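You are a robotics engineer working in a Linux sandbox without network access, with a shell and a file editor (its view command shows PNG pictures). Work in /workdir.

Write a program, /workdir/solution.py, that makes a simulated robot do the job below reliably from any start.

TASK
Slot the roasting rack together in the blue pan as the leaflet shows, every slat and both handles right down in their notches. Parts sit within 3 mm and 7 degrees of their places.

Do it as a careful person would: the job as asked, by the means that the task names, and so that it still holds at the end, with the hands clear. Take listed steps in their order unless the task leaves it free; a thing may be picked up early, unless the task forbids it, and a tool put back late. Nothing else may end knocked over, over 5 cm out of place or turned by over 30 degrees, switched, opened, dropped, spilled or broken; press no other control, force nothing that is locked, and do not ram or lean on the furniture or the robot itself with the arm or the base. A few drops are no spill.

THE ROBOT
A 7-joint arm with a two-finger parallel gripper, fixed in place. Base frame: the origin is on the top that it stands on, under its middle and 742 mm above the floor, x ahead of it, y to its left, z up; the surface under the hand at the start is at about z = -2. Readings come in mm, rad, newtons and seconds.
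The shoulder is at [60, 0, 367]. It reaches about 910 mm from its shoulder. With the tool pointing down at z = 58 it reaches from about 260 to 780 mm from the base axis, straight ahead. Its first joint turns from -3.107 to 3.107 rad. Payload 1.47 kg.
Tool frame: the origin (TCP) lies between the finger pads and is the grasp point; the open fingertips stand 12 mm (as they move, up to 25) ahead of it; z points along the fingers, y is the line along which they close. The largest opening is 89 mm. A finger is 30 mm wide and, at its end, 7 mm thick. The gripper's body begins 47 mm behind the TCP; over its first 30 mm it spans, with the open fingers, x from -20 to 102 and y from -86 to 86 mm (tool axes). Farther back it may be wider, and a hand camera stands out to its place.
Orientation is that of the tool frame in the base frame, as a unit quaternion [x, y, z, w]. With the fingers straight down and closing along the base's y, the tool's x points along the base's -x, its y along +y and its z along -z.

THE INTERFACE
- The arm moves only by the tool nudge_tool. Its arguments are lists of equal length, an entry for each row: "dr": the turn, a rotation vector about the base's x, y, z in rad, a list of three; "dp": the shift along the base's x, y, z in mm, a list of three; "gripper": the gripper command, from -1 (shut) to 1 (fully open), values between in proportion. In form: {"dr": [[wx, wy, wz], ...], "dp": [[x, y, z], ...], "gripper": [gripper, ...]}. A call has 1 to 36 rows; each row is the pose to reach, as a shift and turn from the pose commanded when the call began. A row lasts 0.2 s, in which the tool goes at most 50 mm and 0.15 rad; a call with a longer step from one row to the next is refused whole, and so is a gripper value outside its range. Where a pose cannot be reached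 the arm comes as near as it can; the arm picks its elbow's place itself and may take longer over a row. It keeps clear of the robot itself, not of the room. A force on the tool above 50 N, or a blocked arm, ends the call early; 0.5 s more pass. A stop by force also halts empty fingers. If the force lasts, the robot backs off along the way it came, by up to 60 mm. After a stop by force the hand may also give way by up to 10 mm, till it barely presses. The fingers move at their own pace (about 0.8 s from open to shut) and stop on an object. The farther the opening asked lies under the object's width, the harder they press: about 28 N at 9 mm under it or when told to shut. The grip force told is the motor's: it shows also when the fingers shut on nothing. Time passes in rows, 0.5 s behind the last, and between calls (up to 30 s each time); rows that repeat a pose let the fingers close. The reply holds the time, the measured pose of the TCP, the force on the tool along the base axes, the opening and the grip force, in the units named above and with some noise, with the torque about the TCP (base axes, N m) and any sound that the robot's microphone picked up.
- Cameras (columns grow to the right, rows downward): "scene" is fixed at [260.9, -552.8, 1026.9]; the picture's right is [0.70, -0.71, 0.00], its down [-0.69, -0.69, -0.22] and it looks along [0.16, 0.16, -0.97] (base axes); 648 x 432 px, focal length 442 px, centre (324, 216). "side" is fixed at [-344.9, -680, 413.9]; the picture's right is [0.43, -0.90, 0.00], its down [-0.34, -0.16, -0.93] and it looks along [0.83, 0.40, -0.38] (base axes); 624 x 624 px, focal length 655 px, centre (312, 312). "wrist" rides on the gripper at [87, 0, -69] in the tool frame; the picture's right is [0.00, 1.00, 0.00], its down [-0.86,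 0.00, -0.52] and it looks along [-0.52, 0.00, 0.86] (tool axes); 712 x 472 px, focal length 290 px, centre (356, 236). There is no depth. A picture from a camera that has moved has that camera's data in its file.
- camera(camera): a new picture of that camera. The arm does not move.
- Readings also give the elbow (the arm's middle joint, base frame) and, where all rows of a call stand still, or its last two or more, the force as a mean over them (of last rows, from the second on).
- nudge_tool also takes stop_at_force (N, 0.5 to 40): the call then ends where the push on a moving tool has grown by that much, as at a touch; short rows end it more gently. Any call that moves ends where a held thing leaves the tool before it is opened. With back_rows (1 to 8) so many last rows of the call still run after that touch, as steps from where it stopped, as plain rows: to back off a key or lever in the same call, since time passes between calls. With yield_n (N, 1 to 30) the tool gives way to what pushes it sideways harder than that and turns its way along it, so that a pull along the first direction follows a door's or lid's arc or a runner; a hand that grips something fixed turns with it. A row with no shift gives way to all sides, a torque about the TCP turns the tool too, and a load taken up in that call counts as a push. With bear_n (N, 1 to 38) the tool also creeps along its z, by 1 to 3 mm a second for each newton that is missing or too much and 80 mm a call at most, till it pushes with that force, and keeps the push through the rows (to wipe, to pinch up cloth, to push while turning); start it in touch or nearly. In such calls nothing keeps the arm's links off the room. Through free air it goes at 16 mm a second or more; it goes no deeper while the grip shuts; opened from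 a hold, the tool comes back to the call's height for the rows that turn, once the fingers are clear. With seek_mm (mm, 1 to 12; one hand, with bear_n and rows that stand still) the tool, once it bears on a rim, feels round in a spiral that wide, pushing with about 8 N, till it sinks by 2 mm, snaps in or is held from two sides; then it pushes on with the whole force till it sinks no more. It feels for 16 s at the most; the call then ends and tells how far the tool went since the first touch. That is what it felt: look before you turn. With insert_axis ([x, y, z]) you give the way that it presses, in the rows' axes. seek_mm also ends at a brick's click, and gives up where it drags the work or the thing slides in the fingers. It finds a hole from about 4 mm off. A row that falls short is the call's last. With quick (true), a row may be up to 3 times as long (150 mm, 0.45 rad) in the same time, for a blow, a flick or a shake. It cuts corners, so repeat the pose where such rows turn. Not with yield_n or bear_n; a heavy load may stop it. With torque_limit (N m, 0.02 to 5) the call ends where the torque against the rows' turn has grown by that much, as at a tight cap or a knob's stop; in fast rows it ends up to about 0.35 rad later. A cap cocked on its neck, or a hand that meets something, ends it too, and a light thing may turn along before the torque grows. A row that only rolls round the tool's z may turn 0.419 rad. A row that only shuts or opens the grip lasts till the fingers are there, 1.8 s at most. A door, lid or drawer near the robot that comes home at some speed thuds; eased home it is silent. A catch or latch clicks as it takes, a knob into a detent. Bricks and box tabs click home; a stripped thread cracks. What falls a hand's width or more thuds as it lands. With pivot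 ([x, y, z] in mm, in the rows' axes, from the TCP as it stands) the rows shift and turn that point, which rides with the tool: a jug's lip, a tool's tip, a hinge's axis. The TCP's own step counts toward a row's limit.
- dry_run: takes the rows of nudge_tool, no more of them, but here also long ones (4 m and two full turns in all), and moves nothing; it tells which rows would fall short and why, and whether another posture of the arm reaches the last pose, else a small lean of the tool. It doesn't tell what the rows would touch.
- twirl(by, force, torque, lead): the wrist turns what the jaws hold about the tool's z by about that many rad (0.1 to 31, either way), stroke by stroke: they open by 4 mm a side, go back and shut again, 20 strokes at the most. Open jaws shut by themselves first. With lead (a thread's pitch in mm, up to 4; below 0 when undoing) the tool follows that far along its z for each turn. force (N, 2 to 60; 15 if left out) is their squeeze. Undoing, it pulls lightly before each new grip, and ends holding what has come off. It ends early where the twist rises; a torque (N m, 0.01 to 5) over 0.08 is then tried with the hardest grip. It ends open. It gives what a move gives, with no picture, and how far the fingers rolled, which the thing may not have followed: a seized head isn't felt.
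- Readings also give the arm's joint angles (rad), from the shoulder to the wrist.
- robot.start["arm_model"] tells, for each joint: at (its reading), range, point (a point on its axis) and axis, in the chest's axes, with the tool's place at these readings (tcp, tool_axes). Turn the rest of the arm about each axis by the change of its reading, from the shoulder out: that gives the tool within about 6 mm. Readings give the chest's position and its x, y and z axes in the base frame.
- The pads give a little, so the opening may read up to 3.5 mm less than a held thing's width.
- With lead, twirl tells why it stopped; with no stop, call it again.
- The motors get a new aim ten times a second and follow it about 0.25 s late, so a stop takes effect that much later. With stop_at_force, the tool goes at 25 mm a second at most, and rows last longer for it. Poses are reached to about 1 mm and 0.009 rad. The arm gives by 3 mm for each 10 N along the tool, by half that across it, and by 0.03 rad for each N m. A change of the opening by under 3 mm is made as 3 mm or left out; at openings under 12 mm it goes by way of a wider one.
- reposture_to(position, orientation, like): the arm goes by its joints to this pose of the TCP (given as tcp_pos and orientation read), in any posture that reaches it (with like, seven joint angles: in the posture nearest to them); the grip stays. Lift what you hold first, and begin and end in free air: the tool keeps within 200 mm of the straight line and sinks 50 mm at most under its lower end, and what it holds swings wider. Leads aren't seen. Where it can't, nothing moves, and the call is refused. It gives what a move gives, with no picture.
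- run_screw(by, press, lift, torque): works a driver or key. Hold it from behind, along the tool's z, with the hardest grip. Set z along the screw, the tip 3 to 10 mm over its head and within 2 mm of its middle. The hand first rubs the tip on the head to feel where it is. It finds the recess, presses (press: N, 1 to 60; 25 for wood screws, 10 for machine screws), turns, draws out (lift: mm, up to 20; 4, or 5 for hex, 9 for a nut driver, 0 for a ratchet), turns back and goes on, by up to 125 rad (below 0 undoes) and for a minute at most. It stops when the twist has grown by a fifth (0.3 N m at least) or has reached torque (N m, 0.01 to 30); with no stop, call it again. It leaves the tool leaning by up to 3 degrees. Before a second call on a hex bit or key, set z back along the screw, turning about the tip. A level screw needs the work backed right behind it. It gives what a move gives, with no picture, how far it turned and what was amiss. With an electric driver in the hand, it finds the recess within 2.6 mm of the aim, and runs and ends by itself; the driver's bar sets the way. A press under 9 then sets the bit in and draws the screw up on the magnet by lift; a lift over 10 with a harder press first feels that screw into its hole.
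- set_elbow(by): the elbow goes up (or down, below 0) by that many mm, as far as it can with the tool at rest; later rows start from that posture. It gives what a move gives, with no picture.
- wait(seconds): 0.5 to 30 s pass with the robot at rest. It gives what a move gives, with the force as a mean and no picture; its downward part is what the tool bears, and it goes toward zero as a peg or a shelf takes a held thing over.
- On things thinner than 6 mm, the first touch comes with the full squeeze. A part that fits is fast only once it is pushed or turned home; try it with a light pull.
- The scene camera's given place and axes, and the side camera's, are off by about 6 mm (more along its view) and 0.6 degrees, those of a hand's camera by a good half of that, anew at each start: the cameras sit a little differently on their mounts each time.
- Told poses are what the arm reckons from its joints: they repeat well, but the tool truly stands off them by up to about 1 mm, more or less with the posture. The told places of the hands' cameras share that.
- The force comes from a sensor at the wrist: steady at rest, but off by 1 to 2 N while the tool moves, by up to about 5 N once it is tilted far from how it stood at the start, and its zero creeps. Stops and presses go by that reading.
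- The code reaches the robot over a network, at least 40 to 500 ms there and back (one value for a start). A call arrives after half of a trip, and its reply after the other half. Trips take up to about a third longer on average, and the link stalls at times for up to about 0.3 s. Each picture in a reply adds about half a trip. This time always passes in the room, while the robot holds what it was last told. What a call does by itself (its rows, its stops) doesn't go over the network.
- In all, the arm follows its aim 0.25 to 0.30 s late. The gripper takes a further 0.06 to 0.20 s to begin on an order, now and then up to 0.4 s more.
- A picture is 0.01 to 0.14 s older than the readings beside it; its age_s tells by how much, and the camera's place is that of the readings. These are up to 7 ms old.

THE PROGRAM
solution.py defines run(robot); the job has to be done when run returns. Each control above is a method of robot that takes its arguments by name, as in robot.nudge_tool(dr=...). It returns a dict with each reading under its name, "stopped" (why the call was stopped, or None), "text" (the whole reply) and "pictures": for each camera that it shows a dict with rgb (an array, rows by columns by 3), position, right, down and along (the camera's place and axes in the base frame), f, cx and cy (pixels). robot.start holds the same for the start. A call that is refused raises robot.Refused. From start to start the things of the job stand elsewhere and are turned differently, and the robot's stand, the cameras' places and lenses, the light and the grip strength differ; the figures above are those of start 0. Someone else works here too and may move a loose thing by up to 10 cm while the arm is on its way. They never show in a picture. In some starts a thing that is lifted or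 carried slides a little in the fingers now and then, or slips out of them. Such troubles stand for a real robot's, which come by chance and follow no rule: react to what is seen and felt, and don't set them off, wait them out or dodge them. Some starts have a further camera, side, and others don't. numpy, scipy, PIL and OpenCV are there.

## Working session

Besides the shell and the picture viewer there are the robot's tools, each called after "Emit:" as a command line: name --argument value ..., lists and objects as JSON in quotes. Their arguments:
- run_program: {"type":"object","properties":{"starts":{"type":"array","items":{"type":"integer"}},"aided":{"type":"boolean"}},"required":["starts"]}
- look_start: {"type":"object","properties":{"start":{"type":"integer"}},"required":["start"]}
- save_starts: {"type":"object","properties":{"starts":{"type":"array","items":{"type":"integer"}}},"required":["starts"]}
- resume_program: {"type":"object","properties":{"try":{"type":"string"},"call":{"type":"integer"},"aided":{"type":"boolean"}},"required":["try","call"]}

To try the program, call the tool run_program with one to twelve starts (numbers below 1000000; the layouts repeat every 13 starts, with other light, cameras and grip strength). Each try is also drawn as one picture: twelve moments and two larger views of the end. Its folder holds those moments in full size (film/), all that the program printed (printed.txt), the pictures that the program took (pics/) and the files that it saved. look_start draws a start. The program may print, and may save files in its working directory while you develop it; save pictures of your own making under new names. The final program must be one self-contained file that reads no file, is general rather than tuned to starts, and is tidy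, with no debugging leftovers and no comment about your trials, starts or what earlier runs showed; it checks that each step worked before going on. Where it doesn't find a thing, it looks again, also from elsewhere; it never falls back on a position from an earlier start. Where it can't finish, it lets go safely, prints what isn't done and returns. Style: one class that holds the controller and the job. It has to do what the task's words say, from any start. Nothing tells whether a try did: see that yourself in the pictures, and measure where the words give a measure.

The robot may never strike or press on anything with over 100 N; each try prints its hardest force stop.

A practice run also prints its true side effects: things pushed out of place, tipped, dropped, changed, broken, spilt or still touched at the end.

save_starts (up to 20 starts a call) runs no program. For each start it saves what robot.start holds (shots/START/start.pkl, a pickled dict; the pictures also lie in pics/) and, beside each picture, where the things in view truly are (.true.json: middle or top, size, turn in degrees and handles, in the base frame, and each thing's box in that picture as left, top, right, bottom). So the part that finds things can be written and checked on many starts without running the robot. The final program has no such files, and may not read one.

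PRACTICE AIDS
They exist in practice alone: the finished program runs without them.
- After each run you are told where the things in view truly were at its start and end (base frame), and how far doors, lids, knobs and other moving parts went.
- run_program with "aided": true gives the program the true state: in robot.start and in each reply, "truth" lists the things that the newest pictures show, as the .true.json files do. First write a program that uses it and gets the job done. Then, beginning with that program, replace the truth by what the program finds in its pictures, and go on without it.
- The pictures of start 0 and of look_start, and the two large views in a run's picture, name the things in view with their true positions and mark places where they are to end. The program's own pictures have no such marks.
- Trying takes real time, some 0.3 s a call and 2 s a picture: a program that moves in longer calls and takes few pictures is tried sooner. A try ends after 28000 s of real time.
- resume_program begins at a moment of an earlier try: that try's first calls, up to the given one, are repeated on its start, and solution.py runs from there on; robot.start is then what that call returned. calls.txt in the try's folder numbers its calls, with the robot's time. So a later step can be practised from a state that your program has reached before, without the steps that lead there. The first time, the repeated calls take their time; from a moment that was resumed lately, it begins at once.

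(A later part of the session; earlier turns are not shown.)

View /workdir/v/a.png

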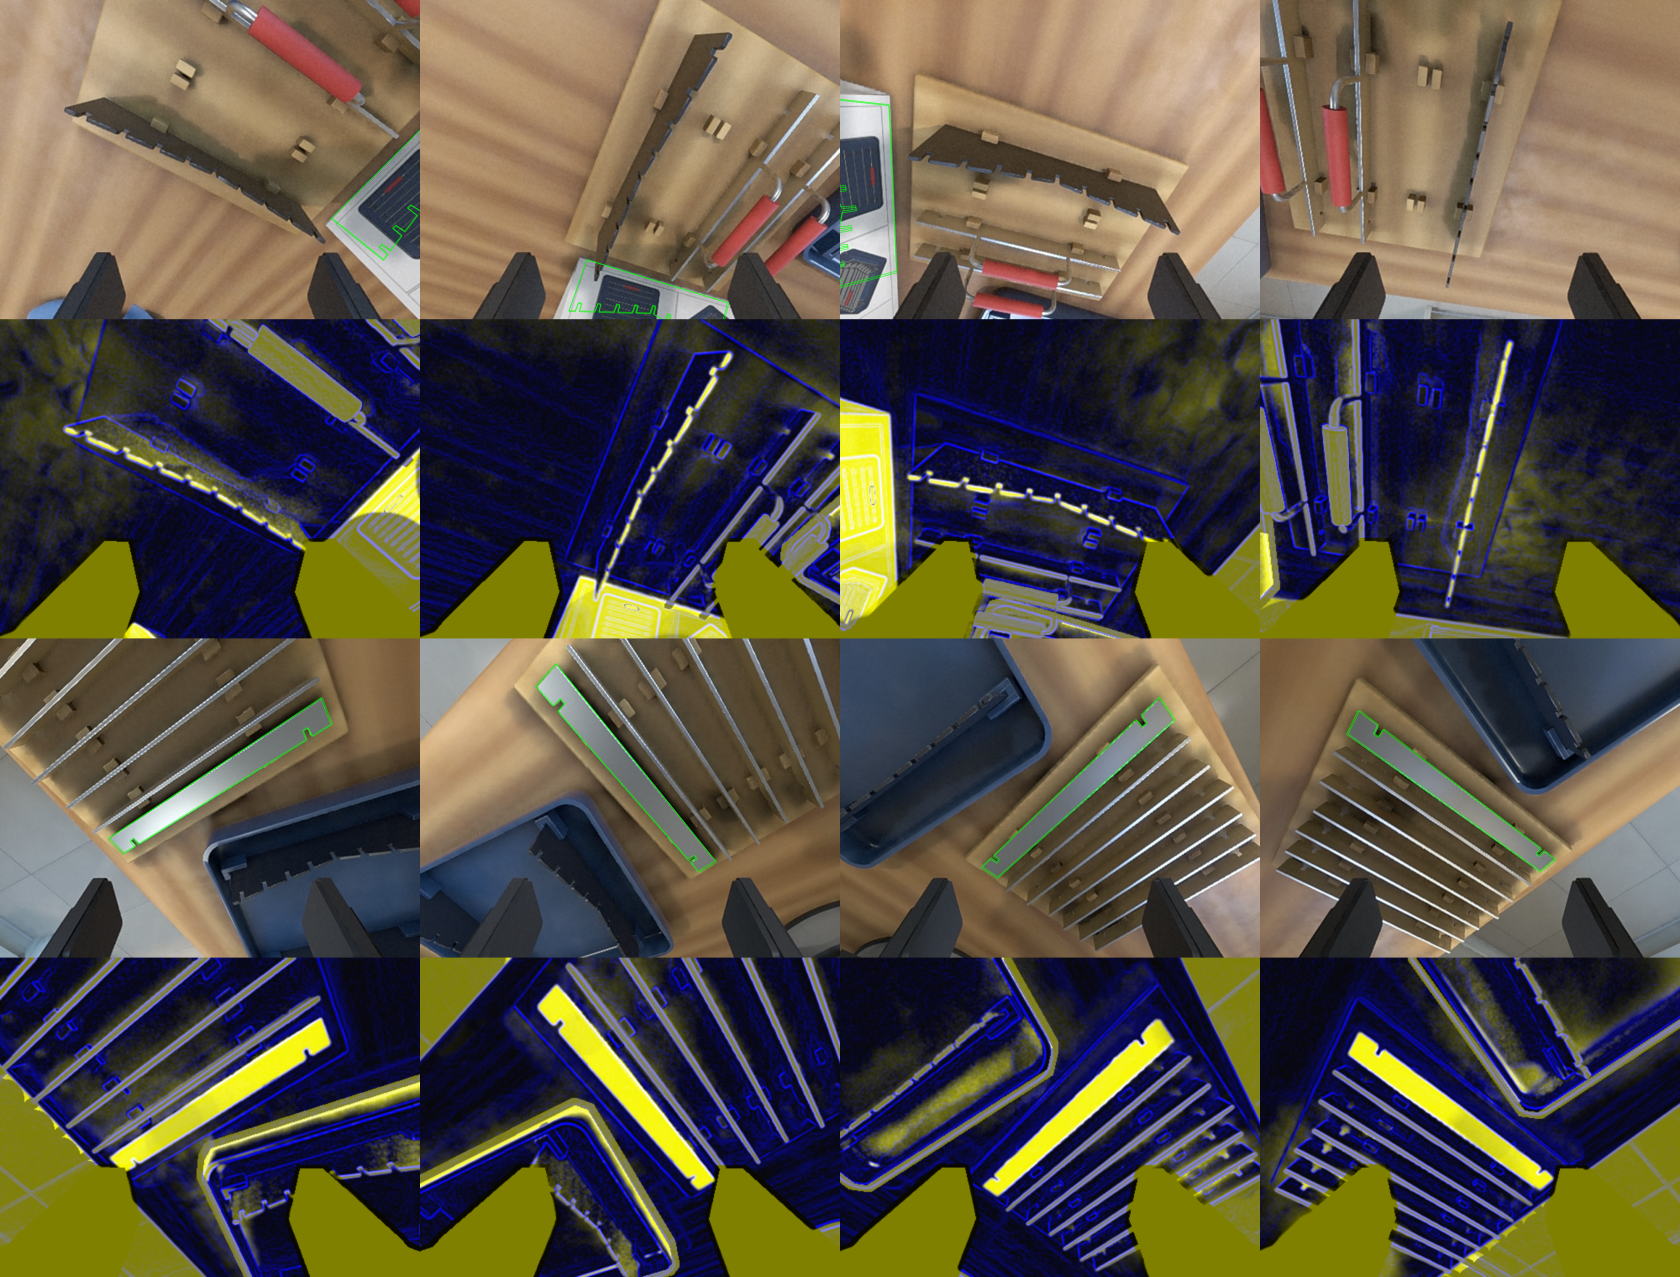

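```bash
cd /workdir && wc -l sol.py && sed -n 1,420p sol.py
```

```text
1620 sol.py
"""Slots the roasting rack together in the blue pan, in the leaflet's order.

Lengths are in mm, angles in rad, forces in N. A pose on the table is (x, y, yaw) in the base
frame. The x axis of a part runs along it, that of a board along its slots, and that of the pan
along its long side, as the slats will. Heights count from the table or from a part's lower edge.
"""
from itertools import product
from types import SimpleNamespace

import cv2
import numpy as np
from scipy import ndimage
from scipy.optimize import least_squares
from scipy.spatial.transform import Rotation

UP = np.array([0.0, 0.0, 1.0])

# The arm and the hand.
SHOULDER = np.array([60.0, 0.0, 367.0])
WRIST_BACK, WRIST_ASIDE, WRIST_REACH = 246.7, 76.0, 640.0
NEAREST, EASY_REACH = 205.0, (235.0, 694.0)
EASY_TWIST, MAX_TWIST = 2.4, 2.95
STAND = (-135.0, 135.0, -145.0, 230.0)
MAX_OPENING, FINGERTIP = 89.0, 24.0
GIVE_ACROSS, GIVE_ALONG, GIVE_TURN = 0.15, 0.35, 0.03
CARRY_HEIGHT, SURVEY_HEIGHT, HEADROOM = 200.0, 345.0, 100.0

# The pan, the boards and the parts.
RIM_HALF, RIM_HEIGHT, PAN_FLOOR = (147.1, 124.6), 36.0, 4.0
BOARD_TOP, BLOCK_AT, HOLDER_HALF, MAX_SLANT = 12.0, 60.0, 8.0, 0.5
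PLATE_AT, NOTCH_PITCH, NOTCH_RISE, LOWEST_SEAT = 95.0, 24.0, 5.43, 28.0
BAR_HEIGHT, RED_HEIGHT = 22.0, 58.0

# half: half length; top: height of the upper edge at the middle and at the end; crown: where
# shut fingertips land on the middle; grip: height of the TCP; entry: depth of the joint;
# balance: height of the centre of mass; probes: where it is pressed home (along, height).
PLATE = SimpleNamespace(name="plate", half=106.0, top=(42.0, 66.0), crown=45.4, grip=44.0,
                        thick=3.0, jaws=24.0, entry=19.0, balance=27.5, probes=[(0, 45.4)])
SLAT = SimpleNamespace(name="slat", half=114.0, top=(22.0, 22.0), crown=22.0, grip=29.0,
                       thick=3.0, jaws=19.0, entry=18.0, balance=11.0, probes=[(0, 22.0)])
HANDLE = SimpleNamespace(name="handle", half=114.0, top=(22.0, 22.0), crown=65.0, grip=58.0,
                         thick=14.0, jaws=34.0, entry=18.0, probes=[(-76, 22.0), (76, 22.0)])


class Unfinished(Exception):
    """A step could not be brought to a good end."""


class Slipped(Unfinished):
    """The held part has left the fingers."""


def wrap(angle):
    return (angle + np.pi) % (2 * np.pi) - np.pi


def heading(yaw):
    return np.array([np.cos(yaw), np.sin(yaw), 0.0])


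def turn(vector):
    return Rotation.from_rotvec(vector).as_matrix()


def turn_between(old, new):
    return Rotation.from_matrix(new @ old.T).as_rotvec()


def upright(yaw):
    """The tool pointing down, with its x axis (the camera's side) along yaw."""
    ahead = heading(yaw)
    return np.column_stack([ahead, np.cross(-UP, ahead), -UP])


def bearing(point):
    return np.arctan2(point[1] - SHOULDER[1], point[0] - SHOULDER[0])


def radius(points):
    return np.linalg.norm(np.asarray(points)[..., :2] - SHOULDER[:2], axis=-1)


def within(point, near, far):
    """The point, moved along its bearing into the given ring round the shoulder."""
    flat = SHOULDER + heading(bearing(point)) * np.clip(radius(point), near, far)
    return np.array([flat[0], flat[1], point[2]])


def farthest(height):
    """How far from the shoulder the upright tool easily goes at that height."""
    return WRIST_ASIDE - 10 + np.sqrt(WRIST_REACH ** 2 - (height + WRIST_BACK - SHOULDER[2]) ** 2)


def lean_and_twist(point, rot):
    """Splits an orientation into its lean from upright and the roll that the wrist needs."""
    axis = np.cross(-UP, rot[:, 2])
    sine = np.linalg.norm(axis)
    lean = axis * np.arctan2(sine, -rot[2, 2]) / max(sine, 1e-9)
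    ahead = turn(-lean) @ rot[:, 0]
    return lean, wrap(bearing(point) - np.arctan2(ahead[1], ahead[0]))


def reachable(point, rot, twist=EASY_TWIST):
    wrist = point - WRIST_BACK * rot[:, 2] - SHOULDER
    along = wrist @ rot[:, 2]
    across = np.linalg.norm(wrist - along * rot[:, 2])
    return (np.hypot(across - WRIST_ASIDE, along) <= WRIST_REACH and np.hypot(*wrist[:2]) >= NEAREST
            and abs(lean_and_twist(point, rot)[1]) <= twist)


def strain(point, rot):
    """How unwelcome a pose is to the wrist; infinite where the arm cannot take it."""
    twist = abs(lean_and_twist(point, rot)[1])
    return 2 * twist + 40 * max(0, twist - EASY_TWIST) if reachable(point, rot, MAX_TWIST) else np.inf


def fingertip(opening):
    """How far the fingertips stand ahead of the TCP; they swing on an arc."""
    return FINGERTIP - 54.3 + np.sqrt(55.0 ** 2 - (opening / 2 - 9.0) ** 2)


def clearance(point, rot, opening, obstacles):
    """How far the hand, and the space between its fingers, keeps off the given points."""
    x, y, z = ((obstacles - point) @ rot).T
    back = fingertip(opening) - z
    width = opening / 2 + np.interp(back, (18, 20, 40, 46, 58, 75), (7, 14, 14, 20, 34, 45))
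    fingers = np.max([np.abs(x) - 16, np.abs(y) - width, -back], axis=0)
    body = np.max([np.abs(x - 31) - 71, np.abs(y) - 30, z + 47], axis=0)
    return np.minimum(fingers, body).min()


def placed(pose, points):
    """Points given in a thing's own frame, in the frame in which it has that pose."""
    return np.asarray(points, float) @ turn(UP * pose[2]).T + [pose[0], pose[1], 0.0]


def shifted(pose, change):
    """A pose moved and turned in its own frame."""
    return np.array([*placed(pose, [change[0], change[1], 0.0])[:2], pose[2] + change[2]])


def relative(pose, points):
    """The inverse of placed."""
    return (np.asarray(points, float) - [pose[0], pose[1], 0.0]) @ turn(UP * pose[2])


def outline(half, count, corner=0.0):
    """Points along the four sides of a rectangle, and the outward normals there."""
    points, normals = [], []
    for axis in (0, 1):
        run = np.linspace(-1, 1, count) * (half[1 - axis] - corner)
        for side in (-1, 1):
            normal = np.eye(3)[axis] * side
            points.append(normal * half[axis] + np.outer(run, np.eye(3)[1 - axis]))
            normals.append(np.tile(normal, (count, 1)))
    return np.vstack(points), np.vstack(normals)


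def gap_between(thing, other, shift):
    """The clearance of two things once the first is shifted; below zero where they overlap."""
    gap = -np.inf
    for yaw in np.add.outer([thing.pose[2], other.pose[2]], [0, np.pi / 2]).ravel():
        extent = sum(np.abs(heading(yaw - t.pose[2])[:2]) @ t.half for t in (thing, other))
        apart = (thing.pose[:2] + shift - other.pose[:2]) @ heading(yaw)[:2]
        gap = np.maximum(gap, np.abs(apart) - extent)
    return gap


def grid(xs, ys, z):
    """Points indexed [x, y]; z is one height, or one for each x."""
    x, y = np.meshgrid(xs, ys, indexing="ij")
    return np.stack([x, y, np.zeros_like(x) + np.reshape(z, (-1, 1))], axis=-1)


def profile(kind, xs):
    """The heights of a part's lower and upper edge at places along it."""
    xs = np.abs(xs)
    upper = np.interp(xs, (0, kind.half), kind.top)
    if kind is not PLATE:
        return np.where(np.abs(xs - PLATE_AT) < 2.3, 8.0, 0.0), upper
    notch = np.round(xs / NOTCH_PITCH)
    notched = np.abs(xs - notch * NOTCH_PITCH) < 2.3
    return np.zeros_like(xs), np.where(notched, 32 + notch * NOTCH_RISE, upper)


def skin(kind, step):
    """A part's surface in patches: their places, their normals as long as their areas, and
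    whether they are dull rather than mirroring."""
    xs = np.arange(step / 2 - kind.half, kind.half, step)
    lower, upper = profile(kind, xs)
    rows = int(kind.top[0] / min(step, 7.0))
    patches = []
    for side in (-1, 1):
        patches += [(xs, side * 1.5, lower + share * (upper - lower),
                     0, side * step * (upper - lower) / rows, kind is PLATE)
                    for share in (np.arange(rows) + 0.5) / rows]
        patches += [(xs, side * 0.75, lower, -1.5 * step, 0, True),
                    (xs, side * 0.75, upper, 1.5 * step, 0, True)]
        if kind is HANDLE:
            red, post = xs[np.abs(xs) < 38], np.arange(BAR_HEIGHT + step / 2, RED_HEIGHT, step)
            for aside in (-5.25, -1.75, 1.75, 5.25):
                patches += [(red, aside, RED_HEIGHT, side * 3.5 * step, 0, True),
                            (red, 0, RED_HEIGHT + aside, 0, side * 3.5 * step, True)]
            patches += [(x, 0, post, 0, side * 5 * step, True) for x in (-50, 50)]
    x, y, z, up, out, dull = np.hstack([np.broadcast_arrays(*patch) for patch in patches])
    return np.column_stack([x, y, z]), np.column_stack([0 * x, out, up]), dull


def contour(kind, step):
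    """Points all round a part's middle plane, and the outward normals there."""
    xs = np.linspace(-kind.half, kind.half, 2000)
    lower, upper = profile(kind, xs)
    x, z = np.r_[xs, xs[::-1], xs[0]], np.r_[lower, upper[::-1], lower[0]]
    run = np.r_[0, np.cumsum(np.hypot(np.diff(x), np.diff(z)))]
    stations = np.arange(0, run[-1], step)
    points = np.column_stack([np.interp(stations, run, values) for values in (x, 0 * x, z)])
    return points, np.cross([0, 1, 0], np.gradient(points, step, axis=0))


def axes_of(picture):
    axes = np.column_stack([picture["right"], picture["down"], picture["along"]])
    return Rotation.from_matrix(axes).as_matrix()


def peak(values):
    """The index of the largest value, with its fraction."""
    i = int(np.argmax(values))
    if i in (0, len(values) - 1):
        return float(i)
    before, top, after = values[i - 1:i + 2]
    return i + 0.5 * (before - after) / min(before - 2 * top + after, -1e-9)


class RackBuilder:
    """The controller and the job."""

    def __init__(self, robot):
        self.robot = robot
        self.reading = robot.start
        self.aim, self.aim_rot = self.tool()
        self.jaws = MAX_OPENING
        self.table = 0.0
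        picture = robot.start["pictures"]["wrist"]
        self.camera_place = (picture["position"] - self.aim) @ self.aim_rot
        self.camera_axes = self.aim_rot.T @ axes_of(picture)
        self.mount = np.zeros(6)
        self.pan = SimpleNamespace(name="pan", half=RIM_HALF, pose=None, slid=np.zeros(3),
                                   slots=[])
        self.slat_board = self.new_board("slat board", 117.5, 31.0, 8.0, [SLAT] * 7)
        self.plate_board = self.new_board("plate board", 110.0, 50.0, 12.0,
                                          [HANDLE, HANDLE, PLATE, PLATE])
        self.things = [self.pan, self.slat_board, self.plate_board]
        self.seats = self.leaflet()
        self.surveys = []
        self.room = None
        self.held = None
        self.off_grip = np.zeros(3)
        self.last_seen = None
        self.dice = np.random.default_rng(0)

    @staticmethod
    def new_board(name, half_width, pitch, block_height, kinds):
        slots = [SimpleNamespace(y=pitch * (i - (len(kinds) - 1) / 2), kind=kind)
                 for i, kind in enumerate(kinds)]
        return SimpleNamespace(name=name, half=(130.0, half_width), pose=None, slid=np.zeros(3),
                               slots=slots, block_height=block_height)

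    @staticmethod
    def leaflet():
        """The parts' places in the pan: plates, slats from the middle outward, handles."""
        seats = [SimpleNamespace(kind=PLATE, at=np.array([side * PLATE_AT, 0, PAN_FLOOR]),
                                 yaw=np.pi / 2, done=False) for side in (1, -1)]
        for notch in (0, 1, -1, 2, -2, 3, -3, 4, -4):
            at = np.array([0, notch * NOTCH_PITCH, LOWEST_SEAT + abs(notch) * NOTCH_RISE])
            seats.append(SimpleNamespace(kind=HANDLE if abs(notch) == 4 else SLAT, at=at,
                                         yaw=0.0, done=False))
        return seats

    def note(self, *words):  # DEV
        pass  # DEV

    # ---------------------------------------------------------------- moving

    def tool(self):
        return (np.array(self.reading["tcp_pos"], float),
                Rotation.from_quat(self.reading["orientation"]).as_matrix())

    def world(self, pose, points):
        return placed(pose, points) + UP * self.table

    def follow(self, path, **options):
        """Sends poses as rows and keeps track of the commanded pose. True if it was stopped."""
        for first in range(0, len(path), 36):
            rows = path[first:first + 36]
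            self.reading = self.robot.nudge_tool(
                dp=[(point - self.aim).tolist() for point, _ in rows],
                dr=[turn_between(self.aim_rot, rot).tolist() for _, rot in rows],
                gripper=[2 * self.jaws / MAX_OPENING - 1] * len(rows), **options)
            if self.held and not self.grips(self.held.thick, MAX_OPENING):
                self.aim, self.aim_rot = self.tool()
                self.forget_hold()
                raise Slipped("a part slipped out of the fingers")
            if not self.reading["stopped"]:
                self.aim, self.aim_rot = rows[-1]
                continue
            way = rows[-1][0] - self.aim
            if options and way @ way > 0.01:
                share = (self.tool()[0] - self.aim) @ way / (way @ way)
                self.aim = self.aim + share * way
                self.aim_rot = turn(np.clip(share, 0, 1)
                                    * turn_between(self.aim_rot, rows[-1][1])) @ self.aim_rot
            else:
                self.aim, self.aim_rot = self.tool()
            return True
        return False

    def move(self, point, rot=None, step=40.0, dwell=0, **options):
        """A straight move, by step mm a row. True if it was stopped."""
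        rot = self.aim_rot if rot is None else rot
        way, spin = point - self.aim, turn_between(self.aim_rot, rot)
        count = int(max(np.linalg.norm(way) / step, np.linalg.norm(spin) / 0.13)) + 1
        shares = list(np.arange(1, count + 1) / count) + [1.0] * dwell
        return self.follow([(self.aim + s * way, turn(s * spin) @ self.aim_rot) for s in shares],
                           **options)

    def travel(self, point, rot, height=CARRY_HEIGHT):
        """Up, across and down to a pose in free air, the wrist rolling within its range."""
        level = max(self.table + height, point[2])
        far = farthest(level)
        start = within([*self.aim[:2], max(level, self.aim[2])], NEAREST, far)
        end = within([*point[:2], level], NEAREST, far)
        lean0, twist0 = lean_and_twist(self.aim, self.aim_rot)
        lean1, twist1 = lean_and_twist(point, rot)
        twist0 += 2 * np.pi * round((self.reading["joint angles"][6] - twist0) / (2 * np.pi))
        shares = np.linspace(0, 1, 200)
        fine = [(self.aim + s * (start - self.aim), self.aim_rot) for s in shares]
        for s in shares:
            spot = within(start + s * (end - start), min(300.0, *radius([start, end])), far)
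            yaw = bearing(spot) - twist0 - s * (twist1 - twist0)
            fine.append((spot, turn(lean0 + s * (lean1 - lean0)) @ upright(yaw)))
        fine += [(end + s * (point - end), rot) for s in shares]
        path = fine[:1]
        for here, ahead in zip(fine, fine[1:]):
            if (np.linalg.norm(ahead[0] - path[-1][0]) > 45
                    or np.trace(ahead[1] @ path[-1][1].T) < 1 + 2 * np.cos(0.14)):
                path.append(here)
        if self.follow(path[1:] + [(point, rot)] * 2):
            raise Unfinished("the arm was stopped on its way: " + self.reading["stopped"])
        if self.off_aim() > 1:
            self.unwind(point, rot)
        spot, spot_rot = self.tool()
        self.aim = self.aim + 0.3 * (spot - self.aim)
        self.aim_rot = turn(0.3 * turn_between(self.aim_rot, spot_rot)) @ self.aim_rot

    def off_aim(self):
        """How far the tool is from the commanded pose; 1 is more than free air explains."""
        point, rot = self.tool()
        return max(np.linalg.norm(point - self.aim) / 5,
                   np.linalg.norm(turn_between(rot, self.aim_rot)) / 0.03)

    def unwind(self, point, rot):
        """Takes the pose with the elbow up and the wrist in the middle of its range."""
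        like = [bearing(point), 0.2, 0.0, 2.0, 0.0, 1.0, lean_and_twist(point, rot)[1]]
        self.note('unwind', self.reading['joint angles'], self.off_aim())  # DEV
        try:
            self.reading = self.robot.reposture_to(
                position=point.tolist(), like=[float(angle) for angle in like],
                orientation=Rotation.from_matrix(rot).as_quat().tolist())
        except self.robot.Refused:
            if self.off_aim() > 1:
                raise Unfinished("the arm cannot reach a place that it needs") from None
            return
        self.aim, self.aim_rot = self.tool()

    def set_jaws(self, opening):
        self.jaws = opening
        self.move(self.aim, dwell=1)

    def load(self):
        """The force and the torque on the tool at rest."""
        self.move(self.aim, dwell=1)
        return np.array([*self.reading["ft_force"], *self.reading["torque"]])

    def grips(self, thickness, excess=3.0):
        return max(1.2, thickness - 3.5) < self.reading["opening"] < thickness + excess

    def forget_hold(self):
        """Notes where the held part leaves the hand."""
        ahead = self.aim_rot[:, 0]
        middle = self.aim - self.off_grip[0] * ahead
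        self.last_seen = np.array([*middle[:2], np.arctan2(ahead[1], ahead[0])])
        self.held, self.off_grip = None, np.zeros(3)

    def lower_to(self, height, force, step=2.0):
        """Goes down till it really presses on something, and tells how far above it ended."""
        free = self.reading["ft_force"][2]
        for _ in range(6):
            before = self.tool()[0][2]
            stopped = self.move(np.array([*self.aim[:2], height]), step=step,
                                stop_at_force=force)
            if (not stopped or before - self.tool()[0][2] < 0.5
                    or self.reading["ft_force"][2] - free > force / 2):
                break
        return self.tool()[0][2] - height

    # ---------------------------------------------------------------- seeing

    def look(self, camera="wrist"):
        return self.view_of(self.robot.camera(camera=camera)["pictures"][camera], camera)

    def view_of(self, picture, camera):
        """A picture with its camera, the colour cues, and the hand blanked out."""
        rgb = np.asarray(picture["rgb"], np.float32)
        red, green, blue = np.moveaxis(cv2.GaussianBlur(rgb, (0, 0), 0.8) + 6, 2, 0)
        view = SimpleNamespace(
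            on_hand=camera == "wrist", place=np.array(picture["position"], float),
            axes=axes_of(picture), focal=picture["f"],
            centre=np.array([picture["cx"], picture["cy"]]) - 0.5,
            rgb=rgb.copy(), warm=(red - blue) / (red + blue), light=np.log(red + green + blue),
            yellow=0.6 * np.log(green / blue) - np.log(red / green))
```

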